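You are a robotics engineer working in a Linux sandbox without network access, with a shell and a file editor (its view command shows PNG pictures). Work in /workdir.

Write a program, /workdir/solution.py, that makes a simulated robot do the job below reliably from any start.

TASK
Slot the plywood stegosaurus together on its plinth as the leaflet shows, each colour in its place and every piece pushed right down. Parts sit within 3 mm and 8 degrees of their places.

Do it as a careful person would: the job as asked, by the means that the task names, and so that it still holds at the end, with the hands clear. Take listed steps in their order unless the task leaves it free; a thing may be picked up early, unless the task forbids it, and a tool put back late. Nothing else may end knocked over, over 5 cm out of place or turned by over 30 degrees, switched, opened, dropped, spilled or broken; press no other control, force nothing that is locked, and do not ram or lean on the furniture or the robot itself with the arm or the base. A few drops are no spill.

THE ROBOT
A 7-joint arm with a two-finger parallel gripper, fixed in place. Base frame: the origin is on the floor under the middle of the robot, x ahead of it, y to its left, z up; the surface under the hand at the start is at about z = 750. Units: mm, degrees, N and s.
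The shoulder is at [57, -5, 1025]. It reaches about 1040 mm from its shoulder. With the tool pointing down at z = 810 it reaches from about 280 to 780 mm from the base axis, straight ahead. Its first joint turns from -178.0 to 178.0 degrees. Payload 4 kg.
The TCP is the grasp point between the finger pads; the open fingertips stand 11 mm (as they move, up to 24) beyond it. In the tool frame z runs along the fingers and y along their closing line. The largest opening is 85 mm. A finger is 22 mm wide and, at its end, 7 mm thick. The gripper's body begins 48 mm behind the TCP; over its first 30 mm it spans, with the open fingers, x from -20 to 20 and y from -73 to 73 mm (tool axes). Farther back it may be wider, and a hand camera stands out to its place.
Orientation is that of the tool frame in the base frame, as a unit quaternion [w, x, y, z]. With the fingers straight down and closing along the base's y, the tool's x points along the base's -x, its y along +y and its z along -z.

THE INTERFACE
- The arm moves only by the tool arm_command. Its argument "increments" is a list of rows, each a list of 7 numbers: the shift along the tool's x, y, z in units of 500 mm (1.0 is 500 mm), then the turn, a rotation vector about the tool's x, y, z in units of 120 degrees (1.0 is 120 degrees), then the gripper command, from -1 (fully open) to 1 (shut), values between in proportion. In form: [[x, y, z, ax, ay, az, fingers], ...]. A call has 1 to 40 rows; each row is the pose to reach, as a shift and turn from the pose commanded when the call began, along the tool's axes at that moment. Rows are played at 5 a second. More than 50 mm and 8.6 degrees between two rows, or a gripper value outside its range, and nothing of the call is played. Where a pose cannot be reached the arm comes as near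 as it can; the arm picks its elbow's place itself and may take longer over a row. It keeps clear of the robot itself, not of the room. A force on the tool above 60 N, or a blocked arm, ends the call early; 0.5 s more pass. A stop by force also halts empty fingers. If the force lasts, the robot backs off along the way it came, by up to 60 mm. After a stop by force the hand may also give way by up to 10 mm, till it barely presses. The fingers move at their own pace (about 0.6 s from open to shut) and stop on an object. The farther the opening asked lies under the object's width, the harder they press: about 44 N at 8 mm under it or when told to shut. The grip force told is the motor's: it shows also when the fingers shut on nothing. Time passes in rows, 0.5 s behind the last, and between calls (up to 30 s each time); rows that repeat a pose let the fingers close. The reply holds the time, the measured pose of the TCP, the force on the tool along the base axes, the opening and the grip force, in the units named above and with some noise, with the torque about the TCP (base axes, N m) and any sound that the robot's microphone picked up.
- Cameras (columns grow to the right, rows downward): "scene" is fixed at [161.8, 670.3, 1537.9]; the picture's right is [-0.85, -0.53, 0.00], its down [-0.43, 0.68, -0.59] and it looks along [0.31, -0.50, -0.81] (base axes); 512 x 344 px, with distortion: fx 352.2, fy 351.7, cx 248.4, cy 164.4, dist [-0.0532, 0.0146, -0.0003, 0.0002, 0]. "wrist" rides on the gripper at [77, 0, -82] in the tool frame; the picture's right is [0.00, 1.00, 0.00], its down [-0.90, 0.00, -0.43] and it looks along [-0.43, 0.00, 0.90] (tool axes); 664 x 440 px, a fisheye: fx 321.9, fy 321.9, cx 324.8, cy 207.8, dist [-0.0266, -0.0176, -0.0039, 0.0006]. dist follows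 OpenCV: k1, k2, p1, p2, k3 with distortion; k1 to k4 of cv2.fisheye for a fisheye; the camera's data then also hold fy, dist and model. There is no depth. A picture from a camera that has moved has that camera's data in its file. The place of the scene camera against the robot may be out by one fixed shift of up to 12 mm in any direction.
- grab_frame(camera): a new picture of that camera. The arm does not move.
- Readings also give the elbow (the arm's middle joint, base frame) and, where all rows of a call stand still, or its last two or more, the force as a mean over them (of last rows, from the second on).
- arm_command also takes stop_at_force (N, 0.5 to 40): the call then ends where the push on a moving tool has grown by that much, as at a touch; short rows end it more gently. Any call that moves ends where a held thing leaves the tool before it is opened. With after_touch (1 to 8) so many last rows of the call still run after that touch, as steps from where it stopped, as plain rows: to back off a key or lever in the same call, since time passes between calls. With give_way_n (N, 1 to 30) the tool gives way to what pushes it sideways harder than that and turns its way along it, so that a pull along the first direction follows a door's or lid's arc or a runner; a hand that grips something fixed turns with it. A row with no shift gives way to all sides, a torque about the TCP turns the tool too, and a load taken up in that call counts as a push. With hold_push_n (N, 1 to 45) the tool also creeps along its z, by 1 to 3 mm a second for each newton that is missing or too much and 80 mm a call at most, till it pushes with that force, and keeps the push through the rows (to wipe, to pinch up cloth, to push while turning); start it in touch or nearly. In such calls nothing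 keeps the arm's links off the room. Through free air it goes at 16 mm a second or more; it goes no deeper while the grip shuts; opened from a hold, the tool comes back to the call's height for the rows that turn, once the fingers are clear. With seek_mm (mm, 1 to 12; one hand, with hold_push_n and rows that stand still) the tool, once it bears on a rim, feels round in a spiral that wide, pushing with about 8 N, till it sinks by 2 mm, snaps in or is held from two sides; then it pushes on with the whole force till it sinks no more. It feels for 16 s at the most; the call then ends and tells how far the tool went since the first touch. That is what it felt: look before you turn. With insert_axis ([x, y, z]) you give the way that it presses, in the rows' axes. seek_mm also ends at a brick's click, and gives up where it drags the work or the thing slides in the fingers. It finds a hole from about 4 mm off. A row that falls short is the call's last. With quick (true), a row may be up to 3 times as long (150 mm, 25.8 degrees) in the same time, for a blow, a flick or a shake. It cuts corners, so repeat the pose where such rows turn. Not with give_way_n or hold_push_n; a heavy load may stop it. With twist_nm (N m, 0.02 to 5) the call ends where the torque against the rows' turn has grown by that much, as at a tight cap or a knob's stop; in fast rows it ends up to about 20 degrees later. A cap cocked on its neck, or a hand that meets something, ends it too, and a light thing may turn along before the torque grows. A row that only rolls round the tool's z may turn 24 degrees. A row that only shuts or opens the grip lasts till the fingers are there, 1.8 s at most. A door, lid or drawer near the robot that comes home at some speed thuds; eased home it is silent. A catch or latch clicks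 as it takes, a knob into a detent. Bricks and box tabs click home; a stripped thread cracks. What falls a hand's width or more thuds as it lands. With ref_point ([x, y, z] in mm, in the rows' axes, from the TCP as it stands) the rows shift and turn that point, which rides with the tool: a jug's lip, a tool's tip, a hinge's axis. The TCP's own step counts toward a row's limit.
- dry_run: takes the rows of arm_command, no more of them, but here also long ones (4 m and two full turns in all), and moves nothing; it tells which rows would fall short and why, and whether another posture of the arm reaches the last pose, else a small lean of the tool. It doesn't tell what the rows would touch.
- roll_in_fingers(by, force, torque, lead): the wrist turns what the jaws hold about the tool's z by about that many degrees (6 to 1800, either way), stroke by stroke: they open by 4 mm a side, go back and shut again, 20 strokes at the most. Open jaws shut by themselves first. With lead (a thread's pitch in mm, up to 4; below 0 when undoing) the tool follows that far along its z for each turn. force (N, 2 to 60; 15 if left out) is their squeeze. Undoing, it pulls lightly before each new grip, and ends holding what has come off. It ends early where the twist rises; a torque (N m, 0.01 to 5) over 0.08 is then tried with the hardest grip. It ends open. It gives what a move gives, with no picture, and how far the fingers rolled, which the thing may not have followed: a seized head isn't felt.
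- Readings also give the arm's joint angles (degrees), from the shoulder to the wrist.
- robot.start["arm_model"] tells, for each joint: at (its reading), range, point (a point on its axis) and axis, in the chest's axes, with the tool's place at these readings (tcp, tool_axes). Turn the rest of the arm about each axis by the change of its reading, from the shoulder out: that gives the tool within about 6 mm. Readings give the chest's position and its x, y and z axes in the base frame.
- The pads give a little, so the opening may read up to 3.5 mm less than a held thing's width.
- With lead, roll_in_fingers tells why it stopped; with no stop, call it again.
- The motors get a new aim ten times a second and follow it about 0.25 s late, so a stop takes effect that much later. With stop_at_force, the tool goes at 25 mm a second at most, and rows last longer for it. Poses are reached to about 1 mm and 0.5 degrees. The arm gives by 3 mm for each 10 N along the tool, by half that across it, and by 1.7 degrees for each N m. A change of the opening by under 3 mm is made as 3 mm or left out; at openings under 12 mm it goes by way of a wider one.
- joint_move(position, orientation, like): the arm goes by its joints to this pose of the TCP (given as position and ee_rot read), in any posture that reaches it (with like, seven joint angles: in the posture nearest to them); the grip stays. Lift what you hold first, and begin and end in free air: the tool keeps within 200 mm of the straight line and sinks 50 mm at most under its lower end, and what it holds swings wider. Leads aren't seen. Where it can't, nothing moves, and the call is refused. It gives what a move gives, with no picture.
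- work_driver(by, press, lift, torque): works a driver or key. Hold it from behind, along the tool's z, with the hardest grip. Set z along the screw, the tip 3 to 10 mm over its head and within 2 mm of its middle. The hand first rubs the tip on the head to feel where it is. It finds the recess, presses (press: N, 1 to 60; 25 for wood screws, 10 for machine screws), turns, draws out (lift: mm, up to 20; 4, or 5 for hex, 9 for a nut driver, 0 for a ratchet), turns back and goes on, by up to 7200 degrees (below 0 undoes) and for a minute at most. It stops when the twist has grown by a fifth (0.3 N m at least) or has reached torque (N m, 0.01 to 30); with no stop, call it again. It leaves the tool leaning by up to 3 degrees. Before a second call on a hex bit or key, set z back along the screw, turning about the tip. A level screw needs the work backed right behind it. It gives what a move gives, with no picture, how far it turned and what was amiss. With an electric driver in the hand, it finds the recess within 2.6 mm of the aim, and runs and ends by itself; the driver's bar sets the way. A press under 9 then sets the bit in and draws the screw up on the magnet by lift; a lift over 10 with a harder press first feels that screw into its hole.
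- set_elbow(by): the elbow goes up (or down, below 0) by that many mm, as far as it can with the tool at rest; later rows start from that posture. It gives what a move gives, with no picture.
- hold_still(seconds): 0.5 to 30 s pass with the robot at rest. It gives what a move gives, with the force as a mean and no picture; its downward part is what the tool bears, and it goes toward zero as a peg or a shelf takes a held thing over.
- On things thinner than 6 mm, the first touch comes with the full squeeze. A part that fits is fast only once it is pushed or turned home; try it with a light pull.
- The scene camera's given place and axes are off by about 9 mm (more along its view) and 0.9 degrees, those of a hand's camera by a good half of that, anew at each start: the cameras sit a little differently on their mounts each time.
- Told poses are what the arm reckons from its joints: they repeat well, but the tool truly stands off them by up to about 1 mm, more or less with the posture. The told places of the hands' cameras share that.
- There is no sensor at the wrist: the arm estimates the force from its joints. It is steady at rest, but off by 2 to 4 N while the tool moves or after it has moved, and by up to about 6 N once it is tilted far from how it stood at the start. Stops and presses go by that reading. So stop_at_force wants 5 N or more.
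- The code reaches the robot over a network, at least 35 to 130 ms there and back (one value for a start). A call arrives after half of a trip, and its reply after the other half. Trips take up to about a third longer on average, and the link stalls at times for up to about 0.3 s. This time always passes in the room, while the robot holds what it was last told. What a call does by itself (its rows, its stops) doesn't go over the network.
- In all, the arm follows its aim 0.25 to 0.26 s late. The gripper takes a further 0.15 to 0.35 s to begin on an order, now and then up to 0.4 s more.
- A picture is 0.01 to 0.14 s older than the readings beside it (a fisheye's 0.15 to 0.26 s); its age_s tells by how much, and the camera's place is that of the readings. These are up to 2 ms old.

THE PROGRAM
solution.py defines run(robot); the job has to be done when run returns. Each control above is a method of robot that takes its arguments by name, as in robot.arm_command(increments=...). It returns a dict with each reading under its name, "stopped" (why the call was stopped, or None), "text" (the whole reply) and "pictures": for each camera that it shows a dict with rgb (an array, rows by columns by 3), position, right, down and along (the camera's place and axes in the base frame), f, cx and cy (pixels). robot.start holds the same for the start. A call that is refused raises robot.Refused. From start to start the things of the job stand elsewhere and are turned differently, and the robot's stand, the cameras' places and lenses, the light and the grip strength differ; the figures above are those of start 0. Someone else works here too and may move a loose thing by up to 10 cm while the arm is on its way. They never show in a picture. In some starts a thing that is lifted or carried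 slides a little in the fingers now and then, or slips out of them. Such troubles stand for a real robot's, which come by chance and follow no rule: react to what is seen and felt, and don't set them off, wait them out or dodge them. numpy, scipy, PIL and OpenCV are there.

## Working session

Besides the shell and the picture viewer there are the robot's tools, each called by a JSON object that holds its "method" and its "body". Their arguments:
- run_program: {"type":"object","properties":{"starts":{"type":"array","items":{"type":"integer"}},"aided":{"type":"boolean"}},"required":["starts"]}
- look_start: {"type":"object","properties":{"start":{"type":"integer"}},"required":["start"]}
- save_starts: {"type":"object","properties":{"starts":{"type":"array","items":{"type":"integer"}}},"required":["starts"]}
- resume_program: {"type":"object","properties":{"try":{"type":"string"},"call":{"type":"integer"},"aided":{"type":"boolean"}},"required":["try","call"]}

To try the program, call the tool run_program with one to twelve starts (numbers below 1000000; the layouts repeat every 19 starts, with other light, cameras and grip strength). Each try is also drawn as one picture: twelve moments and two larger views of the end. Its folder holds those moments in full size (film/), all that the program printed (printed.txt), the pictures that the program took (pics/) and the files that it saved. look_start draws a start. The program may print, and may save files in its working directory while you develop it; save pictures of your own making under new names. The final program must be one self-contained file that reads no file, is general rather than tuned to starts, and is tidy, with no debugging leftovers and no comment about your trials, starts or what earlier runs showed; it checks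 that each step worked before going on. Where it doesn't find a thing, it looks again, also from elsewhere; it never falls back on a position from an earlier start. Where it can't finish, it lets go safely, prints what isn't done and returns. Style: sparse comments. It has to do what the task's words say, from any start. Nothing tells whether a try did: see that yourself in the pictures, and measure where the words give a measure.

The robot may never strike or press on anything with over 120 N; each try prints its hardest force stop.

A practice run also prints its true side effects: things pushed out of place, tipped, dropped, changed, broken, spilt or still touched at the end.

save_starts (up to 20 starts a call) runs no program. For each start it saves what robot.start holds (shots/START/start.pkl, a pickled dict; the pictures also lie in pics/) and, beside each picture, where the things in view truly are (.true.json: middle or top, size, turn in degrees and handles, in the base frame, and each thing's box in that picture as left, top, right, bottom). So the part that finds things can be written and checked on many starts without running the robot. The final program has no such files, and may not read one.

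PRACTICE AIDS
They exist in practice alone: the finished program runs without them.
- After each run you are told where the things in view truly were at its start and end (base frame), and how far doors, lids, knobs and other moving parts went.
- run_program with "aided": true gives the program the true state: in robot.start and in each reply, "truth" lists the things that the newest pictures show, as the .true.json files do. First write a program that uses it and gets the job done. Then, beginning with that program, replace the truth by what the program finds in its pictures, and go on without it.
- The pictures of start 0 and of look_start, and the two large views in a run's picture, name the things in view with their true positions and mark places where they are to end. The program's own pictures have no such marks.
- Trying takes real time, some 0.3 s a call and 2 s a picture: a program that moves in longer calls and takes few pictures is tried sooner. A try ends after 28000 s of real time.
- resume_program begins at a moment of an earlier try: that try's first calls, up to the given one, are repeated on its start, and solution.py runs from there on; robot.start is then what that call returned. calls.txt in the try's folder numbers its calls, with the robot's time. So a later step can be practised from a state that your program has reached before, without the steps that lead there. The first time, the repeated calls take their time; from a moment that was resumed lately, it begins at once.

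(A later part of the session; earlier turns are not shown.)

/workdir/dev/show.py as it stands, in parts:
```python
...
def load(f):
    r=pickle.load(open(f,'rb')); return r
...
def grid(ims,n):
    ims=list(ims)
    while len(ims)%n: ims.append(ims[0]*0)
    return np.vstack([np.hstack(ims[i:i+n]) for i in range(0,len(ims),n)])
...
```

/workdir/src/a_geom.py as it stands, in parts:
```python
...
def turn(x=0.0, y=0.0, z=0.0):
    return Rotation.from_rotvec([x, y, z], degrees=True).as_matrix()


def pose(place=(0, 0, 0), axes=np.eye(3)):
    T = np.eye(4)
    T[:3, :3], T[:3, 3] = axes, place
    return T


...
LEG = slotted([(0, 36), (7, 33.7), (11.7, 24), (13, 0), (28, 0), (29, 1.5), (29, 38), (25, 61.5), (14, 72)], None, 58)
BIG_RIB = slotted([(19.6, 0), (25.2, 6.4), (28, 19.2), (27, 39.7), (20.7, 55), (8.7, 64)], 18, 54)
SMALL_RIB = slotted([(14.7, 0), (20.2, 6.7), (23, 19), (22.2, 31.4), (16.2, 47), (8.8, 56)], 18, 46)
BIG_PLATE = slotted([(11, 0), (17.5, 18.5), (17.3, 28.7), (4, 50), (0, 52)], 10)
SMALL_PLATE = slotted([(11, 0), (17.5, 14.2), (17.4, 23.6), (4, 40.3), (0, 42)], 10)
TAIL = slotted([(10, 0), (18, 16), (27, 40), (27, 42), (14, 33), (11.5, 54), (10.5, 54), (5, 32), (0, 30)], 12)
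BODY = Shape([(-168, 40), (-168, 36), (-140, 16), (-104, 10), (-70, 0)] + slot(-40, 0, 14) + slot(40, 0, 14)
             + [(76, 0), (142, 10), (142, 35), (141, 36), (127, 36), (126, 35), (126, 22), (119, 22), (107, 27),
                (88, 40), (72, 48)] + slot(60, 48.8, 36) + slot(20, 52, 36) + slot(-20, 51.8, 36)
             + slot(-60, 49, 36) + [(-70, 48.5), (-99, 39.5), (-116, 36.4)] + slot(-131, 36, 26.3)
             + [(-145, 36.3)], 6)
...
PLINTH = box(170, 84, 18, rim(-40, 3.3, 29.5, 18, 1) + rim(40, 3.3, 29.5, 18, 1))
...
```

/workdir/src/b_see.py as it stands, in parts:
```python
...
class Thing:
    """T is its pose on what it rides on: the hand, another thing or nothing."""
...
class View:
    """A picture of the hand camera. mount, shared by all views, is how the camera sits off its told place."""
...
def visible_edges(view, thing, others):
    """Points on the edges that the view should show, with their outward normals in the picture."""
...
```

{"method": "run_program", "body": {"starts": [0,1,4,7,11,12,13,15,17,33,41,60], "aided": true}}

```text
start 0: the program ran to its end; ended at 36 s after 16 calls; force stops 0; side effects: none; picture: runs/009_start0/film.png
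truly, at the start (base frame, mm): leg piece middle [480.0, 435.0, 795.0], turned 0.0 degrees; leg piece middle [480.0, 490.0, 795.0], turned 0.0 degrees; dinosaur body middle [625.0, 242.0, 785.0], turned -90.0 degrees; rib piece middle [480.0, 0.0, 787.0], turned 0.0 degrees; rib piece middle [580.0, 55.0, 791.0], turned 0.0 degrees; rib piece middle [480.0, -55.0, 791.0], turned 0.0 degrees; rib piece middle [480.0, 55.0, 787.0], turned 0.0 degrees; back plate middle [480.0, 545.0, 780.0], turned 0.0 degrees; back plate middle [580.0, 460.0, 785.0], turned -90.0 degrees; back plate middle [580.0, -20.0, 785.0], turned -90.0 degrees; back plate middle [580.0, 540.0, 780.0], turned -90.0 degrees; dinosaur head middle [385.0, 537.0, 772.0], turned -29.0 degrees; tail piece middle [475.0, 110.0, 786.0], turned 0.0 degrees; dinosaur plinth middle [520.0, 245.0, 768.0], turned -90.0 degrees; dinosaur board middle [480.0, 245.0, 760.0], turned -90.0 degrees; dinosaur leaflet middle [802.0, 199.0, 883.0], turned -93.0 degrees
truly, at the end (base frame, mm): leg piece middle [480.0, 435.0, 795.0], turned 0.0 degrees; leg piece middle [480.0, 490.0, 795.0], turned 0.0 degrees; dinosaur body middle [625.0, 242.0, 785.0], turned -90.0 degrees; rib piece middle [480.0, 0.0, 787.0], turned 0.0 degrees; rib piece middle [580.0, 55.0, 791.0], turned 0.0 degrees; rib piece middle [480.0, -55.0, 791.0], turned 0.0 degrees; rib piece middle [480.0, 55.0, 787.0], turned 0.0 degrees; back plate middle [480.0, 545.0, 780.0], turned 0.0 degrees; back plate middle [580.0, 460.0, 785.0], turned -90.0 degrees; back plate middle [580.0, -20.0, 785.0], turned -90.0 degrees; back plate middle [580.0, 540.0, 780.0], turned -90.0 degrees; dinosaur head middle [385.0, 537.0, 772.0], turned -29.0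 degrees; tail piece middle [475.0, 110.0, 786.0], turned 0.0 degrees; dinosaur plinth middle [520.0, 245.0, 768.0], turned -90.0 degrees; dinosaur board middle [480.0, 245.0, 760.0], turned -90.0 degrees; dinosaur leaflet middle [802.0, 199.0, 883.0], turned -93.0 degrees
    c0 [ 503.2   31.7 1003.5] [0. 0. 0.] 85.3 0.0 [-54.3 153.2] 
    c1 [ 515.9  230.3 1036.9] [-0.5  0.  -2. ] 85.3 10.4 [  0.1 -38.8] 
    c2 [ 515.9  230.3 1037. ] [-0.5  0.  -1.9] 85.3 11.6 [  0.1 -38.8] 
    view 1 cpu 0.5
    c4 [ 519.8  203.5 1016. ] [ 0.4 -0.9 -1.2] 85.3 16.3 [-23.3  65.6] 
    view 2 cpu 0.6
    c6 [ 521.5  255.1 1013.1] [ 2.7 -0.5 -0.6] 85.3 20.4 [  6.2 -51.9] 
    c7 [ 519.8  286.7 1015.9] [ 0.4  0.5 -0.7] 85.3 23.8 [  23.  -117.9] 
    view 3 cpu 0.6
    c9 [515.4 465.4 956.8] [ 0.8 -0.9 -3.2] 85.3 28.1 [  5.2 -57.3] 
    view 4 cpu 0.7
    c11 [463.6 245.  987.5] [ 0.4  0.8 -0.2] 85.3 31.3 [  37.1 -105.4] 
    view 5 cpu 0.7
    c13 [516.1  25.2 956.6] [ 1.6  0.1 -2.4] 85.3 34.6 [-17.5 -13.9] 
    view 6 cpu 0.8
    c15 [516.2  25.2 956.7] [ 1.6  0.1 -2.4] 85.3 35.6 [-17.5 -13.9] ['out of reach, approached as far as the arm can: row 1']

start 1: the program ran to its end; ended at 35 s after 16 calls; force stops 0; side effects: none; picture: runs/009_start1/film.png
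truly, at the start (base frame, mm): leg piece middle [580.0, 385.0, 795.0], turned 0.0 degrees; leg piece middle [580.0, 440.0, 795.0], turned 0.0 degrees; dinosaur body middle [725.0, 192.0, 785.0], turned -90.0 degrees; rib piece middle [580.0, -50.0, 787.0], turned 0.0 degrees; rib piece middle [680.0, 5.0, 791.0], turned 0.0 degrees; rib piece middle [580.0, -105.0, 791.0], turned 0.0 degrees; rib piece middle [580.0, 5.0, 787.0], turned 0.0 degrees; back plate middle [580.0, 495.0, 780.0], turned 0.0 degrees; back plate middle [680.0, 410.0, 785.0], turned -90.0 degrees; back plate middle [680.0, -70.0, 785.0], turned -90.0 degrees; back plate middle [680.0, 490.0, 780.0], turned -90.0 degrees; dinosaur head middle [699.0, 288.0, 772.0], turned 96.0 degrees; tail piece middle [575.0, 60.0, 786.0], turned 0.0 degrees; dinosaur board middle [580.0, 195.0, 760.0], turned -90.0 degrees; dinosaur plinth middle [620.0, 195.0, 768.0], turned -90.0 degrees
truly, at the end (base frame, mm): leg piece middle [580.0, 385.0, 795.0], turned 0.0 degrees; leg piece middle [580.0, 440.0, 795.0], turned 0.0 degrees; dinosaur body middle [725.0, 192.0, 785.0], turned -90.0 degrees; rib piece middle [580.0, -50.0, 787.0], turned 0.0 degrees; rib piece middle [680.0, 5.0, 791.0], turned 0.0 degrees; rib piece middle [580.0, -105.0, 791.0], turned 0.0 degrees; rib piece middle [580.0, 5.0, 787.0], turned 0.0 degrees; back plate middle [580.0, 495.0, 780.0], turned 0.0 degrees; back plate middle [680.0, 410.0, 785.0], turned -90.0 degrees; back plate middle [680.0, -70.0, 785.0], turned -90.0 degrees; back plate middle [680.0, 490.0, 780.0], turned -90.0 degrees; dinosaur head middle [699.0, 288.0, 772.0], turned 96.0 degrees; tail piece middle [575.0, 60.0, 786.0], turned 0.0 degrees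; dinosaur plinth middle [620.0, 195.0, 768.0], turned -90.0 degrees; dinosaur board middle [580.0, 195.0, 760.0], turned -90.0 degrees; dinosaur leaflet middle [892.0, 310.0, 883.0], turned -87.0 degrees
    c0 [ 484.5  237.7 1087.3] [0. 0. 0.] 85.0 0.0 [-26.3 142. ] 
    c1 [ 515.4  230.4 1036.5] [ 0.  -2.6 -0.5] 85.0 9.8 [  0.8 -39.1] 
    c2 [ 515.4  230.4 1036.3] [ 0.1 -2.6 -0.4] 85.0 11.1 [  0.7 -39.1] 
    view 1 cpu 0.5
    c4 [ 620.   153.1 1016. ] [-0.4 -0.8  0.4] 85.0 15.7 [-22.7  72.3] 
    view 2 cpu 0.6
    c6 [ 622.3  205.3 1012.3] [ 0.8 -0.8 -2. ] 85.0 19.8 [  6.9 -43. ] 
    c7 [ 620.   236.6 1016.1] [ 0.7 -0.4  0.9] 85.0 23.2 [  22.  -109.4] 
    view 3 cpu 0.6
    c9 [615.4 415.2 956.8] [ 1.  -0.9 -0.6] 85.0 27.6 [  6.3 -45. ] 
    view 4 cpu 0.7
    c11 [563.1 194.9 987.3] [ 2.6 -1.7  0.3] 85.0 30.7 [ 44.4 -76.4] 
    view 5 cpu 0.7
    c13 [615.8 -25.4 956.8] [0.3 0.7 0.6] 85.0 34.0 [-11.8  -2.5] 
    view 6 cpu 0.8
    c15 [615.8 -25.4 956.9] [0.4 0.7 0.6] 85.0 35.0 [-11.8  -2.5] ['out of reach, approached as far as the arm can: row 1']

start 4: the program ran to its end; ended at 35 s after 16 calls; force stops 0; side effects: none; picture: runs/009_start4/film.png
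truly, at the start (base frame, mm): leg piece middle [530.0, 435.0, 795.0], turned 0.0 degrees; leg piece middle [530.0, 490.0, 795.0], turned 0.0 degrees; dinosaur body middle [675.0, 242.0, 785.0], turned -90.0 degrees; rib piece middle [530.0, 0.0, 787.0], turned 0.0 degrees; rib piece middle [630.0, 55.0, 791.0], turned 0.0 degrees; rib piece middle [530.0, -55.0, 791.0], turned 0.0 degrees; rib piece middle [530.0, 55.0, 787.0], turned 0.0 degrees; back plate middle [530.0, 545.0, 780.0], turned 0.0 degrees; back plate middle [630.0, 460.0, 785.0], turned -90.0 degrees; back plate middle [630.0, -20.0, 785.0], turned -90.0 degrees; back plate middle [630.0, 540.0, 780.0], turned -90.0 degrees; dinosaur head middle [727.0, 195.0, 757.0], turned 71.0 degrees; tail piece middle [525.0, 110.0, 786.0], turned 0.0 degrees; dinosaur plinth middle [570.0, 245.0, 768.0], turned -90.0 degrees; dinosaur board middle [530.0, 245.0, 760.0], turned -90.0 degrees; dinosaur leaflet middle [874.0, 270.0, 883.0], turned -89.0 degrees
truly, at the end (base frame, mm): leg piece middle [530.0, 435.0, 795.0], turned 0.0 degrees; leg piece middle [530.0, 490.0, 795.0], turned 0.0 degrees; dinosaur body middle [675.0, 242.0, 785.0], turned -90.0 degrees; rib piece middle [530.0, 0.0, 787.0], turned 0.0 degrees; rib piece middle [630.0, 55.0, 791.0], turned 0.0 degrees; rib piece middle [530.0, -55.0, 791.0], turned 0.0 degrees; rib piece middle [530.0, 55.0, 787.0], turned 0.0 degrees; back plate middle [530.0, 545.0, 780.0], turned 0.0 degrees; back plate middle [630.0, 460.0, 785.0], turned -90.0 degrees; back plate middle [630.0, -20.0, 785.0], turned -90.0 degrees; back plate middle [630.0, 540.0, 780.0], turned -90.0 degrees; dinosaur head middle [727.0, 195.0, 757.0], turned 71.0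 degrees; tail piece middle [525.0, 110.0, 786.0], turned 0.0 degrees; dinosaur plinth middle [570.0, 245.0, 768.0], turned -90.0 degrees; dinosaur board middle [530.0, 245.0, 760.0], turned -90.0 degrees; dinosaur leaflet middle [874.0, 270.0, 883.0], turned -89.0 degrees
    c0 [ 483.3  248.5 1052.8] [0. 0. 0.] 85.3 0.0 [-24.  140.9] 
    c1 [ 515.7  230.  1036.5] [-1.6 -2.2  0.5] 85.3 9.8 [  2.2 -37.9] 
    c2 [ 515.7  230.  1036.5] [-1.6 -2.3  0.6] 85.3 10.9 [  2.2 -37.9] 
    view 1 cpu 0.5
    c4 [ 570.1  203.6 1015.5] [-0.7 -0.8  1.7] 85.3 15.5 [-24.1  65.9] 
    view 2 cpu 0.5
    c6 [ 572.5  256.  1013.4] [ 0.8 -1.   0.7] 85.3 19.6 [  6.2 -49.4] 
    c7 [ 569.8  287.  1016.3] [-0.2 -1.5  0.7] 85.3 23.0 [  22.4 -115.5] 
    view 3 cpu 0.6
    c9 [565.4 464.8 957.3] [-0.8 -1.7 -0.6] 85.3 27.3 [  6.5 -51.6] 
    view 4 cpu 0.6
    c11 [513.4 244.7 987.3] [ 1.1 -0.9  1.7] 85.3 30.4 [ 42.5 -93.6] 
    view 5 cpu 0.7
    c13 [565.9  25.1 956.3] [-1.1 -1.   0.7] 85.3 33.6 [-8.3 -9.7] 
    view 6 cpu 0.7
    c15 [565.9  25.1 956.4] [-1.2 -1.   0.7] 85.3 34.6 [-8.3 -9.7] ['out of reach, approached as far as the arm can: row 1']

start 7: the program ran to its end; ended at 35 s after 16 calls; force stops 0; side effects: none; picture: runs/009_start7/film.png
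truly, at the start (base frame, mm): leg piece middle [530.0, 485.0, 795.0], turned 0.0 degrees; leg piece middle [530.0, 540.0, 795.0], turned 0.0 degrees; dinosaur body middle [675.0, 292.0, 785.0], turned -90.0 degrees; rib piece middle [530.0, 50.0, 787.0], turned 0.0 degrees; rib piece middle [630.0, 105.0, 791.0], turned 0.0 degrees; rib piece middle [530.0, -5.0, 791.0], turned 0.0 degrees; rib piece middle [530.0, 105.0, 787.0], turned 0.0 degrees; back plate middle [530.0, 595.0, 780.0], turned 0.0 degrees; back plate middle [630.0, 510.0, 785.0], turned -90.0 degrees; back plate middle [630.0, 30.0, 785.0], turned -90.0 degrees; back plate middle [630.0, 590.0, 780.0], turned -90.0 degrees; dinosaur head middle [484.0, 221.0, 772.0], turned 72.0 degrees; tail piece middle [525.0, 160.0, 786.0], turned 0.0 degrees; dinosaur board middle [530.0, 295.0, 760.0], turned -90.0 degrees; dinosaur plinth middle [570.0, 295.0, 768.0], turned -90.0 degrees
truly, at the end (base frame, mm): leg piece middle [530.0, 485.0, 795.0], turned 0.0 degrees; leg piece middle [530.0, 540.0, 795.0], turned 0.0 degrees; dinosaur body middle [675.0, 292.0, 785.0], turned -90.0 degrees; rib piece middle [530.0, 50.0, 787.0], turned 0.0 degrees; rib piece middle [630.0, 105.0, 791.0], turned 0.0 degrees; rib piece middle [530.0, -5.0, 791.0], turned 0.0 degrees; rib piece middle [530.0, 105.0, 787.0], turned 0.0 degrees; back plate middle [530.0, 595.0, 780.0], turned 0.0 degrees; back plate middle [630.0, 510.0, 785.0], turned -90.0 degrees; back plate middle [630.0, 30.0, 785.0], turned -90.0 degrees; back plate middle [630.0, 590.0, 780.0], turned -90.0 degrees; dinosaur head middle [484.0, 221.0, 772.0], turned 72.0 degrees; tail piece middle [525.0, 160.0, 786.0], turned 0.0 degrees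; dinosaur plinth middle [570.0, 295.0, 768.0], turned -90.0 degrees; dinosaur board middle [530.0, 295.0, 760.0], turned -90.0 degrees; dinosaur leaflet middle [834.0, 326.0, 883.0], turned -92.0 degrees
    c0 [ 457.6  -46.3 1035.5] [0. 0. 0.] 85.2 0.0 [ 78.9 138.3] 
    c1 [ 515.   229.8 1037. ] [ 0.9 -3.2 -0.8] 85.2 9.7 [  1.8 -38.5] 
    c2 [ 515.   229.8 1037.2] [ 1.  -3.1 -0.9] 85.2 10.9 [  1.8 -38.5] 
    view 1 cpu 0.5
    c4 [ 569.9  253.2 1016.1] [-1.1 -1.1  0.5] 85.2 15.5 [-22.9  61. ] 
    view 2 cpu 0.6
    c6 [ 575.3  306.3 1013.9] [ 0.1 -1.4  1.2] 85.2 19.7 [  6.8 -53.6] 
    c7 [ 570.2  336.8 1015.7] [-1.  -0.2  0.3] 85.2 23.1 [  21.1 -120.2] 
    view 3 cpu 0.6
    c9 [565.5 514.5 956.7] [-0.2 -3.8  2.2] 85.2 27.4 [  9.  -52.1] 
    view 4 cpu 0.7
    c11 [513.5 295.2 987.4] [ 0.3 -1.8  0.5] 85.2 30.6 [ 38.2 -89.2] 
    view 5 cpu 0.7
    c13 [565.8  75.2 956.6] [ 0.9 -0.6  0.4] 85.2 33.7 [  6.3 -11.5] 
    view 6 cpu 0.8
    c15 [565.8  75.2 956.6] [ 0.9 -0.7  0.4] 85.2 34.8 [  6.3 -11.5] ['out of reach, approached as far as the arm can: row 1']

start 11: the program ran to its end; ended at 31 s after 16 calls; force stops 0; side effects: none; picture: runs/009_start11/film.png
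truly, at the start (base frame, mm): leg piece middle [580.0, 335.0, 795.0], turned 0.0 degrees; leg piece middle [580.0, 390.0, 795.0], turned 0.0 degrees; dinosaur body middle [725.0, 142.0, 785.0], turned -90.0 degrees; rib piece middle [580.0, -100.0, 787.0], turned 0.0 degrees; rib piece middle [680.0, -45.0, 791.0], turned 0.0 degrees; rib piece middle [580.0, -155.0, 791.0], turned 0.0 degrees; rib piece middle [580.0, -45.0, 787.0], turned 0.0 degrees; back plate middle [580.0, 445.0, 780.0], turned 0.0 degrees; back plate middle [680.0, 360.0, 785.0], turned -90.0 degrees; back plate middle [680.0, -120.0, 785.0], turned -90.0 degrees; back plate middle [680.0, 440.0, 780.0], turned -90.0 degrees; dinosaur head middle [573.0, 308.0, 772.0], turned 176.0 degrees; tail piece middle [575.0, 10.0, 786.0], turned 0.0 degrees
truly, at the end (base frame, mm): leg piece middle [580.0, 335.0, 795.0], turned 0.0 degrees; leg piece middle [580.0, 390.0, 795.0], turned 0.0 degrees; dinosaur body middle [725.0, 142.0, 785.0], turned -90.0 degrees; rib piece middle [580.0, -100.0, 787.0], turned 0.0 degrees; rib piece middle [680.0, -45.0, 791.0], turned 0.0 degrees; rib piece middle [580.0, -155.0, 791.0], turned 0.0 degrees; rib piece middle [580.0, -45.0, 787.0], turned 0.0 degrees; back plate middle [580.0, 445.0, 780.0], turned 0.0 degrees; back plate middle [680.0, 360.0, 785.0], turned -90.0 degrees; back plate middle [680.0, -120.0, 785.0], turned -90.0 degrees; back plate middle [680.0, 440.0, 780.0], turned -90.0 degrees; dinosaur head middle [573.0, 308.0, 772.0], turned 176.0 degrees; tail piece middle [575.0, 10.0, 786.0], turned 0.0 degrees; dinosaur plinth middle [620.0, 145.0, 768.0], turned -90.0 degrees; dinosaur board middle [580.0, 145.0, 760.0], turned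 -90.0 degrees; dinosaur leaflet middle [909.0, 154.0, 883.0], turned -88.0 degrees
    c0 [ 439.  -320.6 1047. ] [0. 0. 0.] 85.1 0.0 [  18.  -133.2] 
    c1 [ 515.7  230.2 1036.7] [ 0.4  0.3 -0.8] 85.1 5.5 [ -0.6 -39.4] 
    c2 [ 515.8  230.  1036.5] [ 0.4  0.3 -0.8] 85.1 6.6 [ -0.6 -39.4] 
    view 1 cpu 0.6
    c4 [ 619.9  102.9 1015.7] [-0.4 -0.6 -1.1] 85.1 11.1 [-23.3  76.9] 
    view 2 cpu 0.6
    c6 [ 620.4  155.3 1012.4] [-0.5 -0.5 -0.1] 85.1 15.2 [  6.7 -38.5] 
    c7 [ 619.9  186.6 1015.9] [1.3 0.4 1. ] 85.1 18.5 [  23.  -104.9] 
    view 3 cpu 0.7
    c9 [615.8 365.4 956.5] [ 0.4 -0.6 -0.6] 85.1 22.8 [  4.9 -42.8] 
    view 4 cpu 0.7
    c11 [563.3 145.2 986.7] [0.  2.1 0.7] 85.1 26.2 [ 50.1 -74.1] 
    view 5 cpu 0.8
    c13 [615.4 -75.  956.5] [0.2 1.3 0.4] 85.1 29.6 [-14.4   3.4] 
    view 6 cpu 0.8
    c15 [615.5 -75.  956.5] [0.2 1.3 0.4] 85.1 30.5 [-14.4   3.4] ['out of reach, approached as far as the arm can: row 1']

start 12: the program ran to its end; ended at 35 s after 16 calls; force stops 0; side effects: none; picture: runs/009_start12/film.png
truly, at the start (base frame, mm): leg piece middle [530.0, 535.0, 795.0], turned 0.0 degrees; leg piece middle [530.0, 590.0, 795.0], turned 0.0 degrees; dinosaur body middle [675.0, 342.0, 785.0], turned -90.0 degrees; rib piece middle [530.0, 100.0, 787.0], turned 0.0 degrees; rib piece middle [630.0, 155.0, 791.0], turned 0.0 degrees; rib piece middle [530.0, 45.0, 791.0], turned 0.0 degrees; rib piece middle [530.0, 155.0, 787.0], turned 0.0 degrees; back plate middle [530.0, 645.0, 780.0], turned 0.0 degrees; back plate middle [630.0, 560.0, 785.0], turned -90.0 degrees; back plate middle [630.0, 80.0, 785.0], turned -90.0 degrees; back plate middle [630.0, 640.0, 780.0], turned -90.0 degrees; dinosaur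 head middle [426.0, 414.0, 772.0], turned 39.0 degrees; tail piece middle [525.0, 210.0, 786.0], turned 0.0 degrees; dinosaur board middle [530.0, 345.0, 760.0], turned -90.0 degrees; dinosaur plinth middle [570.0, 345.0, 768.0], turned -90.0 degrees
truly, at the end (base frame, mm): leg piece middle [530.0, 535.0, 795.0], turned 0.0 degrees; leg piece middle [530.0, 590.0, 795.0], turned 0.0 degrees; dinosaur body middle [675.0, 342.0, 785.0], turned -90.0 degrees; rib piece middle [530.0, 100.0, 787.0], turned 0.0 degrees; rib piece middle [630.0, 155.0, 791.0], turned 0.0 degrees; rib piece middle [530.0, 45.0, 791.0], turned 0.0 degrees; rib piece middle [530.0, 155.0, 787.0], turned 0.0 degrees; back plate middle [530.0, 645.0, 780.0], turned 0.0 degrees; back plate middle [630.0, 560.0, 785.0], turned -90.0 degrees; back plate middle [630.0, 80.0, 785.0], turned -90.0 degrees; back plate middle [630.0, 640.0, 780.0], turned -90.0 degrees; dinosaur head middle [426.0, 414.0, 772.0], turned 39.0 degrees; tail piece middle [525.0, 210.0, 786.0], turned 0.0 degrees; dinosaur plinth middle [570.0, 345.0, 768.0], turned -90.0 degrees; dinosaur board middle [530.0, 345.0, 760.0], turned -90.0 degrees; dinosaur leaflet middle [877.0, 341.0, 883.0], turned -88.0 degrees
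    c0 [ 368.7  274.8 1010.8] [0. 0. 0.] 85.2 0.0 [ -9.4 135.6] 
    c1 [ 516.2  230.3 1036.8] [ 0.4  0.  -0.1] 85.2 9.5 [  0.8 -39. ] 
    c2 [ 516.1  230.3 1036.7] [ 0.4  0.  -0.2] 85.2 10.8 [  0.8 -39. ] 
    view 1 cpu 0.6
    c4 [ 570.   303.1 1015.5] [ 1.3  0.  -0.3] 85.2 15.5 [-24.2  55.6] 
    view 2 cpu 0.6
    c6 [ 568.1  352.7 1014.9] [ 0.8 -0.3 -1.1] 85.2 19.6 [  4.5 -58.5] 
    c7 [ 557.5  376.7 1015.8] [-0.4 -1.4  0. ] 85.2 23.1 [  17.1 -125.1] 
    view 3 cpu 0.7
    c9 [560.5 558.7 956.1] [ 1.  -1.2  0. ] 85.2 27.4 [ 10.2 -53.1] 
    view 4 cpu 0.7
    c11 [512.8 345.2 987.6] [ 2.2 -1.5  2.4] 85.2 30.6 [ 37.2 -85.4] 
    view 5 cpu 0.8
    c13 [565.9 124.6 957.1] [ 1.4 -0.3  0.5] 85.2 33.7 [  8.5 -18.7] 
    view 6 cpu 0.8
    c15 [565.9 124.6 957. ] [ 1.3 -0.4  0.5] 85.2 34.8 [  8.5 -18.7] ['out of reach, approached as far as the arm can: row 1']

start 13: the program ran to its end; ended at 35 s after 16 calls; force stops 0; side effects: none; picture: runs/009_start13/film.png
truly, at the start (base frame, mm): leg piece middle [530.0, 335.0, 795.0], turned 0.0 degrees; leg piece middle [530.0, 390.0, 795.0], turned 0.0 degrees; dinosaur body middle [675.0, 142.0, 785.0], turned -90.0 degrees; rib piece middle [530.0, -100.0, 787.0], turned 0.0 degrees; rib piece middle [630.0, -45.0, 791.0], turned 0.0 degrees; rib piece middle [530.0, -155.0, 791.0], turned 0.0 degrees; rib piece middle [530.0, -45.0, 787.0], turned 0.0 degrees; back plate middle [530.0, 445.0, 780.0], turned 0.0 degrees; back plate middle [630.0, 360.0, 785.0], turned -90.0 degrees; back plate middle [630.0, -120.0, 785.0], turned -90.0 degrees; back plate middle [630.0, 440.0, 780.0], turned -90.0 degrees; dinosaur head middle [592.0, 310.0, 772.0], turned -179.0 degrees; tail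 piece middle [525.0, 10.0, 786.0], turned 0.0 degrees; dinosaur plinth middle [570.0, 145.0, 768.0], turned -90.0 degrees; dinosaur board middle [530.0, 145.0, 760.0], turned -90.0 degrees; dinosaur leaflet middle [848.0, 128.0, 883.0], turned -81.0 degrees
truly, at the end (base frame, mm): leg piece middle [530.0, 335.0, 795.0], turned 0.0 degrees; leg piece middle [530.0, 390.0, 795.0], turned 0.0 degrees; dinosaur body middle [675.0, 142.0, 785.0], turned -90.0 degrees; rib piece middle [530.0, -100.0, 787.0], turned 0.0 degrees; rib piece middle [630.0, -45.0, 791.0], turned 0.0 degrees; rib piece middle [530.0, -155.0, 791.0], turned 0.0 degrees; rib piece middle [530.0, -45.0, 787.0], turned 0.0 degrees; back plate middle [530.0, 445.0, 780.0], turned 0.0 degrees; back plate middle [630.0, 360.0, 785.0], turned -90.0 degrees; back plate middle [630.0, -120.0, 785.0], turned -90.0 degrees; back plate middle [630.0, 440.0, 780.0], turned -90.0 degrees; dinosaur head middle [592.0, 310.0, 772.0], turned -179.0 degrees; tail piece middle [525.0, 10.0, 786.0], turned 0.0 degrees; dinosaur plinth middle [570.0, 145.0, 768.0], turned -90.0 degrees; dinosaur board middle [530.0, 145.0, 760.0], turned -90.0 degrees; dinosaur leaflet middle [848.0, 128.0, 883.0], turned -81.0 degrees
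    c0 [ 476.   121.5 1061.1] [0. 0. 0.] 85.2 0.0 [-61.9 140.8] 
    c1 [ 515.   230.1 1036.8] [-0.7 -0.8  1.2] 85.2 9.8 [ -1.5 -40.1] 
    c2 [ 515.1  230.  1036.6] [-0.6 -0.6  1.1] 85.2 11.0 [ -1.5 -40. ] 
    view 1 cpu 0.6
    c4 [ 570.2  103.3 1015.7] [0.5 2.  0.1] 85.2 15.5 [-23.5  77.1] 
    view 2 cpu 0.7
    c6 [ 569.7  154.8 1011.8] [ 0.9  0.6 -0.6] 85.2 19.6 [  6.5 -40. ] 
    c7 [ 570.2  186.4 1015.7] [-0.3  0.9  1.8] 85.2 23.0 [  23.5 -106.6] 
    view 3 cpu 0.7
    c9 [565.9 365.1 956.6] [-2.   0.8  1.5] 85.2 27.3 [  3.9 -48.1] 
    view 4 cpu 0.8
    c11 [513.9 145.1 988. ] [ 1.5 -0.9  1.1] 85.2 30.6 [  57.9 -101.3] 
    view 5 cpu 0.8
    c13 [565.7 -75.2 956.8] [-1.   0.6  1.6] 85.2 34.2 [-22.2   1.3] 
    view 6 cpu 0.9
    c15 [565.7 -75.2 956.8] [-1.   0.6  1.7] 85.2 35.2 [-22.2   1.3] ['out of reach, approached as far as the arm can: row 1']

start 15: the program ran to its end; ended at 34 s after 16 calls; force stops 0; side effects: none; picture: runs/009_start15/film.png
truly, at the start (base frame, mm): leg piece middle [580.0, 435.0, 795.0], turned 0.0 degrees; leg piece middle [580.0, 490.0, 795.0], turned 0.0 degrees; dinosaur body middle [725.0, 242.0, 785.0], turned -90.0 degrees; rib piece middle [580.0, 0.0, 787.0], turned 0.0 degrees; rib piece middle [680.0, 55.0, 791.0], turned 0.0 degrees; rib piece middle [580.0, -55.0, 791.0], turned 0.0 degrees; rib piece middle [580.0, 55.0, 787.0], turned 0.0 degrees; back plate middle [580.0, 545.0, 780.0], turned 0.0 degrees; back plate middle [680.0, 460.0, 785.0], turned -90.0 degrees; back plate middle [680.0, -20.0, 785.0], turned -90.0 degrees; back plate middle [680.0, 540.0, 780.0], turned -90.0 degrees; dinosaur head middle [492.0, 413.0, 772.0], turned 7.0 degrees; tail piece middle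 [575.0, 110.0, 786.0], turned 0.0 degrees; dinosaur board middle [580.0, 245.0, 760.0], turned -90.0 degrees; dinosaur plinth middle [620.0, 245.0, 768.0], turned -90.0 degrees; dinosaur leaflet middle [870.0, 271.0, 883.0], turned -91.0 degrees
truly, at the end (base frame, mm): leg piece middle [580.0, 435.0, 795.0], turned 0.0 degrees; leg piece middle [580.0, 490.0, 795.0], turned 0.0 degrees; dinosaur body middle [725.0, 242.0, 785.0], turned -90.0 degrees; rib piece middle [580.0, 0.0, 787.0], turned 0.0 degrees; rib piece middle [680.0, 55.0, 791.0], turned 0.0 degrees; rib piece middle [580.0, -55.0, 791.0], turned 0.0 degrees; rib piece middle [580.0, 55.0, 787.0], turned 0.0 degrees; back plate middle [580.0, 545.0, 780.0], turned 0.0 degrees; back plate middle [680.0, 460.0, 785.0], turned -90.0 degrees; back plate middle [680.0, -20.0, 785.0], turned -90.0 degrees; back plate middle [680.0, 540.0, 780.0], turned -90.0 degrees; dinosaur head middle [492.0, 413.0, 772.0], turned 7.0 degrees; tail piece middle [575.0, 110.0, 786.0], turned 0.0 degrees; dinosaur plinth middle [620.0, 245.0, 768.0], turned -90.0 degrees; dinosaur board middle [580.0, 245.0, 760.0], turned -90.0 degrees; dinosaur leaflet middle [870.0, 271.0, 883.0], turned -91.0 degrees
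    c0 [ 475.8  262.1 1035. ] [0. 0. 0.] 85.3 0.0 [-21.9 139.4] 
    c1 [ 516.1  230.4 1036.9] [ 0.9 -0.6  0.3] 85.3 9.7 [  1.1 -39. ] 
    c2 [ 516.1  230.3 1036.7] [ 0.9 -0.6  0.4] 85.3 10.8 [  1.1 -39. ] 
    view 1 cpu 0.4
    c4 [ 619.5  203.1 1015.7] [0.2 1.3 0.3] 85.3 15.4 [-22.9  67.3] 
    view 2 cpu 0.5
    c6 [ 626.1  256.5 1014.2] [ 0.4 -1.1  0.9] 85.3 19.4 [  5.4 -47.6] 
    c7 [ 619.8  286.6 1016.1] [ 0.4 -0.6 -0.1] 85.3 22.8 [  18.4 -114.9] 
    view 3 cpu 0.6
    c9 [615.2 465.  956.7] [0.1 0.  1.6] 85.3 27.0 [  6.9 -46.8] 
    view 4 cpu 0.6
    c11 [563.2 245.  987.1] [0.6 0.1 0.7] 85.3 30.1 [ 39.9 -78.4] 
    view 5 cpu 0.7
    c13 [615.7  24.6 957.1] [ 0.8 -0.5  0.6] 85.3 33.1 [-6.6 -7.9] 
    view 6 cpu 0.7
    c15 [615.7  24.6 957.1] [ 0.7 -0.4  0.4] 85.3 34.1 [-6.6 -7.9] ['out of reach, approached as far as the arm can: row 1']

start 17: the program ran to its end; ended at 33 s after 16 calls; force stops 0; side effects: none; picture: runs/009_start17/film.png
truly, at the start (base frame, mm): leg piece middle [580.0, 385.0, 795.0], turned 0.0 degrees; leg piece middle [580.0, 440.0, 795.0], turned 0.0 degrees; dinosaur body middle [725.0, 192.0, 785.0], turned -90.0 degrees; rib piece middle [580.0, -50.0, 787.0], turned 0.0 degrees; rib piece middle [680.0, 5.0, 791.0], turned 0.0 degrees; rib piece middle [580.0, -105.0, 791.0], turned 0.0 degrees; rib piece middle [580.0, 5.0, 787.0], turned 0.0 degrees; back plate middle [580.0, 495.0, 780.0], turned 0.0 degrees; back plate middle [680.0, 410.0, 785.0], turned -90.0 degrees; back plate middle [680.0, -70.0, 785.0], turned -90.0 degrees; back plate middle [680.0, 490.0, 780.0], turned -90.0 degrees; dinosaur head middle [653.0, 314.0, 772.0], turned -19.0 degrees; tail piece middle [575.0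, 60.0, 786.0], turned 0.0 degrees; dinosaur board middle [580.0, 195.0, 760.0], turned -90.0 degrees
truly, at the end (base frame, mm): leg piece middle [580.0, 385.0, 795.0], turned 0.0 degrees; leg piece middle [580.0, 440.0, 795.0], turned 0.0 degrees; dinosaur body middle [725.0, 192.0, 785.0], turned -90.0 degrees; rib piece middle [580.0, -50.0, 787.0], turned 0.0 degrees; rib piece middle [680.0, 5.0, 791.0], turned 0.0 degrees; rib piece middle [580.0, -105.0, 791.0], turned 0.0 degrees; rib piece middle [580.0, 5.0, 787.0], turned 0.0 degrees; back plate middle [580.0, 495.0, 780.0], turned 0.0 degrees; back plate middle [680.0, 410.0, 785.0], turned -90.0 degrees; back plate middle [680.0, -70.0, 785.0], turned -90.0 degrees; back plate middle [680.0, 490.0, 780.0], turned -90.0 degrees; dinosaur head middle [653.0, 314.0, 772.0], turned -19.0 degrees; tail piece middle [575.0, 60.0, 786.0], turned 0.0 degrees; dinosaur plinth middle [620.0, 195.0, 768.0], turned -90.0 degrees; dinosaur board middle [580.0, 195.0, 760.0], turned -90.0 degrees
    c0 [ 301.   347.7 1068.3] [0. 0. 0.] 85.1 0.0 [ -1.  124.6] 
    c1 [ 515.5  229.8 1036.5] [ 0.1  1.4 -0.5] 85.1 9.0 [  0.6 -38.6] 
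    c2 [ 515.5  229.8 1036.5] [ 0.1  1.3 -0.5] 85.1 10.1 [  0.5 -38.6] 
    view 1 cpu 0.4
    c4 [ 619.9  153.7 1015.5] [ 0.8 -0.8  0.7] 85.1 14.6 [-22.8  72.2] 
    view 2 cpu 0.5
    c6 [ 622.2  205.6 1012.3] [-0.3  0.3  0.1] 85.1 18.6 [  6.7 -43. ] 
    c7 [ 619.9  236.6 1016. ] [-0.5  1.   0.3] 85.1 21.9 [  21.9 -109.4] 
    view 3 cpu 0.5
    c9 [616.  414.8 956.7] [-0.5  0.1 -1.5] 85.1 26.2 [  6.3 -45.1] 
    view 4 cpu 0.6
    c11 [563.4 195.2 988. ] [ 0.   0.6 -0.4] 85.1 29.2 [ 43.9 -76.5] 
    view 5 cpu 0.6
    c13 [615.6 -24.8 956.7] [-0.6  1.5  0. ] 85.1 32.4 [-11.8  -3. ] 
    view 6 cpu 0.7
    c15 [615.6 -24.7 956.9] [-0.5  1.4  0.1] 85.1 33.3 [-11.8  -3. ] ['out of reach, approached as far as the arm can: row 1']

start 33: the program ran to its end; ended at 35 s after 16 calls; force stops 0; side effects: none; picture: runs/009_start33/film.png
truly, at the start (base frame, mm): leg piece middle [530.0, 335.0, 795.0], turned 0.0 degrees; leg piece middle [530.0, 390.0, 795.0], turned 0.0 degrees; dinosaur body middle [675.0, 142.0, 785.0], turned -90.0 degrees; rib piece middle [530.0, -100.0, 787.0], turned 0.0 degrees; rib piece middle [630.0, -45.0, 791.0], turned 0.0 degrees; rib piece middle [530.0, -155.0, 791.0], turned 0.0 degrees; rib piece middle [530.0, -45.0, 787.0], turned 0.0 degrees; back plate middle [530.0, 445.0, 780.0], turned 0.0 degrees; back plate middle [630.0, 360.0, 785.0], turned -90.0 degrees; back plate middle [630.0, -120.0, 785.0], turned -90.0 degrees; back plate middle [630.0, 440.0, 780.0], turned -90.0 degrees; dinosaur head middle [460.0, 80.0, 772.0], turned -85.0 degrees; tail piece middle [525.0, 10.0, 786.0], turned 0.0 degrees; dinosaur plinth middle [570.0, 145.0, 768.0], turned -90.0 degrees; dinosaur board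 middle [530.0, 145.0, 760.0], turned -90.0 degrees; dinosaur leaflet middle [846.0, 154.0, 883.0], turned -85.0 degrees
truly, at the end (base frame, mm): leg piece middle [530.0, 335.0, 795.0], turned 0.0 degrees; leg piece middle [530.0, 390.0, 795.0], turned 0.0 degrees; dinosaur body middle [675.0, 142.0, 785.0], turned -90.0 degrees; rib piece middle [530.0, -100.0, 787.0], turned 0.0 degrees; rib piece middle [630.0, -45.0, 791.0], turned 0.0 degrees; rib piece middle [530.0, -155.0, 791.0], turned 0.0 degrees; rib piece middle [530.0, -45.0, 787.0], turned 0.0 degrees; back plate middle [630.0, 360.0, 785.0], turned -90.0 degrees; back plate middle [630.0, -120.0, 785.0], turned -90.0 degrees; back plate middle [630.0, 440.0, 780.0], turned -90.0 degrees; dinosaur head middle [460.0, 80.0, 772.0], turned -85.0 degrees; tail piece middle [525.0, 10.0, 786.0], turned 0.0 degrees; dinosaur plinth middle [570.0, 145.0, 768.0], turned -90.0 degrees; dinosaur board middle [530.0, 145.0, 760.0], turned -90.0 degrees; dinosaur leaflet middle [846.0, 154.0, 883.0], turned -85.0 degrees
    c0 [ 472.4  151.  1014.4] [0. 0. 0.] 85.3 0.0 [-49.6 140.6] 
    c1 [ 515.7  230.3 1036.7] [ 0.6 -0.3  1.6] 85.3 9.8 [ -2.6 -40. ] 
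    c2 [ 515.7  230.3 1036.7] [ 0.6 -0.3  1.6] 85.3 10.9 [ -2.6 -40. ] 
    view 1 cpu 0.6
    c4 [ 569.8  103.4 1016. ] [3.2 0.5 1.1] 85.3 15.4 [-22.6  78. ] 
    view 2 cpu 0.6
    c6 [ 569.5  154.9 1012. ] [ 0.8 -0.6  1.9] 85.3 19.5 [  7.3 -39.5] 
    c7 [ 570.1  186.4 1016.5] [1.1 0.3 0.7] 85.3 22.8 [  24.4 -106.5] 
    view 3 cpu 0.7
    c9 [566.  365.1 956.9] [ 0.4 -0.7  1.3] 85.3 27.1 [  4.5 -47.6] 
    view 4 cpu 0.7
    c11 [513.5 145.1 987.2] [ 0.4 -0.6  1.6] 85.3 30.4 [  59.1 -102.6] 
    view 5 cpu 0.8
    c13 [565.6 -74.9 956.4] [ 0.9 -0.6 -0.8] 85.3 34.0 [-21.8   2.1] 
    view 6 cpu 0.8
    c15 [565.5 -74.9 956.5] [ 0.9 -0.5 -0.8] 85.3 35.0 [-21.8   2.1] ['out of reach, approached as far as the arm can: row 1']

start 41: the program ran to its end; ended at 35 s after 16 calls; force stops 0; side effects: none; picture: runs/009_start41/film.png
truly, at the start (base frame, mm): leg piece middle [480.0, 435.0, 795.0], turned 0.0 degrees; leg piece middle [480.0, 490.0, 795.0], turned 0.0 degrees; dinosaur body middle [625.0, 242.0, 785.0], turned -90.0 degrees; rib piece middle [480.0, 0.0, 787.0], turned 0.0 degrees; rib piece middle [580.0, 55.0, 791.0], turned 0.0 degrees; rib piece middle [480.0, -55.0, 791.0], turned 0.0 degrees; rib piece middle [480.0, 55.0, 787.0], turned 0.0 degrees; back plate middle [480.0, 545.0, 780.0], turned 0.0 degrees; back plate middle [580.0, 460.0, 785.0], turned -90.0 degrees; back plate middle [580.0, -20.0, 785.0], turned -90.0 degrees; back plate middle [580.0, 540.0, 780.0], turned -90.0 degrees; dinosaur head middle [403.0, 508.0, 772.0], turned 17.0 degrees; tail piece middle [475.0, 110.0, 786.0], turned 0.0 degrees; dinosaur board middle [480.0, 245.0, 760.0], turned -90.0 degrees; dinosaur plinth middle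 [520.0, 245.0, 768.0], turned -90.0 degrees
truly, at the end (base frame, mm): leg piece middle [480.0, 435.0, 795.0], turned 0.0 degrees; leg piece middle [480.0, 490.0, 795.0], turned 0.0 degrees; dinosaur body middle [625.0, 242.0, 785.0], turned -90.0 degrees; rib piece middle [480.0, 0.0, 787.0], turned 0.0 degrees; rib piece middle [580.0, 55.0, 791.0], turned 0.0 degrees; rib piece middle [480.0, -55.0, 791.0], turned 0.0 degrees; rib piece middle [480.0, 55.0, 787.0], turned 0.0 degrees; back plate middle [480.0, 545.0, 780.0], turned 0.0 degrees; back plate middle [580.0, 460.0, 785.0], turned -90.0 degrees; back plate middle [580.0, -20.0, 785.0], turned -90.0 degrees; back plate middle [580.0, 540.0, 780.0], turned -90.0 degrees; dinosaur head middle [403.0, 508.0, 772.0], turned 17.0 degrees; tail piece middle [475.0, 110.0, 786.0], turned 0.0 degrees; dinosaur plinth middle [520.0, 245.0, 768.0], turned -90.0 degrees; dinosaur board middle [480.0, 245.0, 760.0], turned -90.0 degrees; dinosaur leaflet middle [786.0, 219.0, 883.0], turned -94.0 degrees
    c0 [ 353.5  239.9 1096.3] [0. 0. 0.] 85.1 0.0 [-16.2 138. ] 
    c1 [ 515.3  230.2 1036.7] [-0.7 -0.2 -1. ] 85.1 9.7 [  0.3 -39.4] 
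    c2 [ 515.3  230.3 1036.3] [-0.6 -0.5 -1.2] 85.1 10.8 [  0.3 -39.5] 
    view 1 cpu 0.5
    c4 [ 519.5  203.2 1016.2] [-0.2 -1.4 -0.6] 85.1 15.4 [-23.1  65.6] 
    view 2 cpu 0.5
    c6 [ 521.8  255.4 1013.6] [ 0.4 -0.2  0.1] 85.1 19.5 [  6.2 -51.7] 
    c7 [ 520.3  286.8 1016.3] [ 1.4 -0.7 -1.9] 85.1 22.9 [  23.  -117.8] 
    view 3 cpu 0.6
    c9 [515.3 464.9 956.7] [ 0.5 -0.3 -0.6] 85.1 27.2 [  5.4 -57.6] 
    view 4 cpu 0.6
    c11 [463.6 245.6 987.2] [ 1.7  0.8 -1.6] 85.1 30.3 [  36.8 -105.2] 
    view 5 cpu 0.7
    c13 [515.6  25.1 956.9] [-0.1 -0.2 -1.6] 85.1 33.6 [-17.5 -14.3] 
    view 6 cpu 0.7
    c15 [515.6  25.1 956.9] [-0.2 -0.2 -1.5] 85.1 34.5 [-17.5 -14.3] ['out of reach, approached as far as the arm can: row 1']

start 60: the program ran to its end; ended at 34 s after 16 calls; force stops 0; side effects: none; picture: runs/009_start60/film.png
truly, at the start (base frame, mm): leg piece middle [480.0, 435.0, 795.0], turned 0.0 degrees; leg piece middle [480.0, 490.0, 795.0], turned 0.0 degrees; dinosaur body middle [625.0, 242.0, 785.0], turned -90.0 degrees; rib piece middle [480.0, 0.0, 787.0], turned 0.0 degrees; rib piece middle [580.0, 55.0, 791.0], turned 0.0 degrees; rib piece middle [480.0, -55.0, 791.0], turned 0.0 degrees; rib piece middle [480.0, 55.0, 787.0], turned 0.0 degrees; back plate middle [480.0, 545.0, 780.0], turned 0.0 degrees; back plate middle [580.0, 460.0, 785.0], turned -90.0 degrees; back plate middle [580.0, -20.0, 785.0], turned -90.0 degrees; back plate middle [580.0, 540.0, 780.0], turned -90.0 degrees; dinosaur head middle [403.0, 508.0, 772.0], turned 17.0 degrees; tail piece middle [475.0, 110.0, 786.0], turned 0.0 degrees; dinosaur board middle [480.0, 245.0, 760.0], turned -90.0 degrees; dinosaur plinth middle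 [520.0, 245.0, 768.0], turned -90.0 degrees
truly, at the end (base frame, mm): leg piece middle [480.0, 435.0, 795.0], turned 0.0 degrees; leg piece middle [480.0, 490.0, 795.0], turned 0.0 degrees; dinosaur body middle [625.0, 242.0, 785.0], turned -90.0 degrees; rib piece middle [480.0, 0.0, 787.0], turned 0.0 degrees; rib piece middle [580.0, 55.0, 791.0], turned 0.0 degrees; rib piece middle [480.0, -55.0, 791.0], turned 0.0 degrees; rib piece middle [480.0, 55.0, 787.0], turned 0.0 degrees; back plate middle [480.0, 545.0, 780.0], turned 0.0 degrees; back plate middle [580.0, 460.0, 785.0], turned -90.0 degrees; back plate middle [580.0, -20.0, 785.0], turned -90.0 degrees; back plate middle [580.0, 540.0, 780.0], turned -90.0 degrees; dinosaur head middle [403.0, 508.0, 772.0], turned 17.0 degrees; tail piece middle [475.0, 110.0, 786.0], turned 0.0 degrees; dinosaur plinth middle [520.0, 245.0, 768.0], turned -90.0 degrees; dinosaur board middle [480.0, 245.0, 760.0], turned -90.0 degrees; dinosaur leaflet middle [786.0, 219.0, 883.0], turned -94.0 degrees
    c0 [ 341.1  277.6 1037.9] [0. 0. 0.] 85.2 0.0 [ -7.3 133.8] 
    c1 [ 515.3  229.8 1036.8] [2.4 1.4 2.2] 85.2 9.4 [ -0.4 -39.1] 
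    c2 [ 515.2  230.  1036.9] [2.3 1.2 2.2] 85.2 10.6 [ -0.4 -39.1] 
    view 1 cpu 0.6
    c4 [ 519.9  203.1 1016. ] [ 0.9 -0.4  0.5] 85.2 15.1 [-23.8  65.6] 
    view 2 cpu 0.6
    c6 [ 521.9  255.5 1012.8] [ 0.1 -0.8  1.6] 85.2 19.2 [  5.7 -52. ] 
    c7 [ 520.5  287.  1015.7] [-0.5 -0.1  1. ] 85.2 22.6 [  22.6 -118.1] 
    view 3 cpu 0.7
    c9 [515.7 465.2 956.3] [ 0.3 -1.6 -0.1] 85.2 26.8 [  4.8 -57.4] 
    view 4 cpu 0.7
    c11 [463.7 245.3 987.5] [1.4 0.2 2.8] 85.2 29.9 [  37.5 -106. ] 
    view 5 cpu 0.8
    c13 [516.3  25.  956.3] [0.4 0.7 2.3] 85.2 33.2 [-17.  -14.4] 
    view 6 cpu 0.8
    c15 [516.3  25.  956.4] [0.4 0.8 2.4] 85.2 34.1 [-17.  -14.4] ['out of reach, approached as far as the arm can: row 1']
```

```bash
cd /workdir; ls runs
```

```text
002_start4
003_start0
004_start0
005_start0
006_start0
007_start0
008_start0
009_start0
009_start1
009_start11
009_start12
009_start13
009_start15
009_start17
009_start33
009_start4
009_start41
009_start60
009_start7
```

```bash
cd /workdir; cat > dev/lib.py <<'EOF'
import pickle, numpy as np, cv2, glob, json, time, re
np.set_printoptions(suppress=True,linewidth=200,precision=2)
for f in sorted(glob.glob('/workdir/src/*.py')): exec(compile(open(f).read(),f,'exec'))
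from dev.show import grid, up, load
QUIET=[False]
def log(*a):
    if not QUIET[0]: print(*a)
def note(*a): pass
def keep(*a): pass
def overlay(v,things,others=None,k=2,crop=None,hand=False):
    others=things if others is None else others
    im=up(np.ascontiguousarray(v.picture['rgb'][...,::-1]),k)
    if hand:
        for c in cv2.findContours(v.hand,cv2.RETR_LIST,cv2.CHAIN_APPROX_NONE)[0]: cv2.polylines(im,[(c*k).astype(np.int32)],True,(0,255,255))
    for t in things:
        if t.T is None: continue
        e=visible_edges(v,t,others)
        for u,o in zip(e[1],e[3]): cv2.circle(im,tuple(int(round(x*4)) for x in (u+.5)*k-.5),3,(255,255,255) if o else (0,0,0),-1,cv2.LINE_AA,2)
    if crop: im=im[int(crop[1]*k):int(crop[3]*k),int(crop[0]*k):int(crop[2]*k)]
    return im
LAY=[('plinth',PLINTH,'wood',0,0,90),('leg1',LEG,'teal',-40,190,0),('leg2',LEG,'teal',-40,245,0),('body',BODY,'green',105,10,90),('yellow',SMALL_RIB,'yellow',-40,-245,0),('orange',BIG_RIB,'orange',60,-190,0),('red',BIG_RIB,'red',-40,-300,0),('purple',SMALL_RIB,'purple',-40,-190,0),('pink1',SMALL_PLATE,'pink',-40,300,0),('blue1',BIG_PLATE,'blue',60,215,90),('blue2',BIG_PLATE,'blue',60,-265,90),('pink2',SMALL_PLATE,'pink',60,295,90),('tail',TAIL,'white',-45,-135,0)]
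def world(px,py):
    return [Thing(n,s,c,pose((px+x,py+y,759),turn(z=a))) for n,s,c,x,y,a in LAY]
PL={0:(520,245),1:(620,195),2:(620,195),3:(520,245),4:(570,245),5:(570,245),6:(570,295),7:(570,295),8:(570,245),9:(570,245),10:(570,245),11:(620,145),12:(570,345),13:(570,145),14:(570,145),15:(620,245),16:(620,145),17:(620,195),18:(570,145)}
def V(run,n,mount=None):
    d=glob.glob(f'/workdir/runs/{run:03d}_*')[0] if isinstance(run,int) else f'/workdir/runs/{run}'
    r=load(f'{d}/view{n}.pkl')
    return View(r['pictures']['wrist'],r['mount'].copy() if mount is None else mount,r['tool'],r['opening'])
def bgr(v): return np.ascontiguousarray(v.picture['rgb'][...,::-1])
EOF
python -c "
from dev.lib import *
cv2.imwrite('v/a.png',grid([overlay(V('009_start4',n),[],k=1,hand=True) for n in range(1,7)],2))
"
```

```text
(no output)
```

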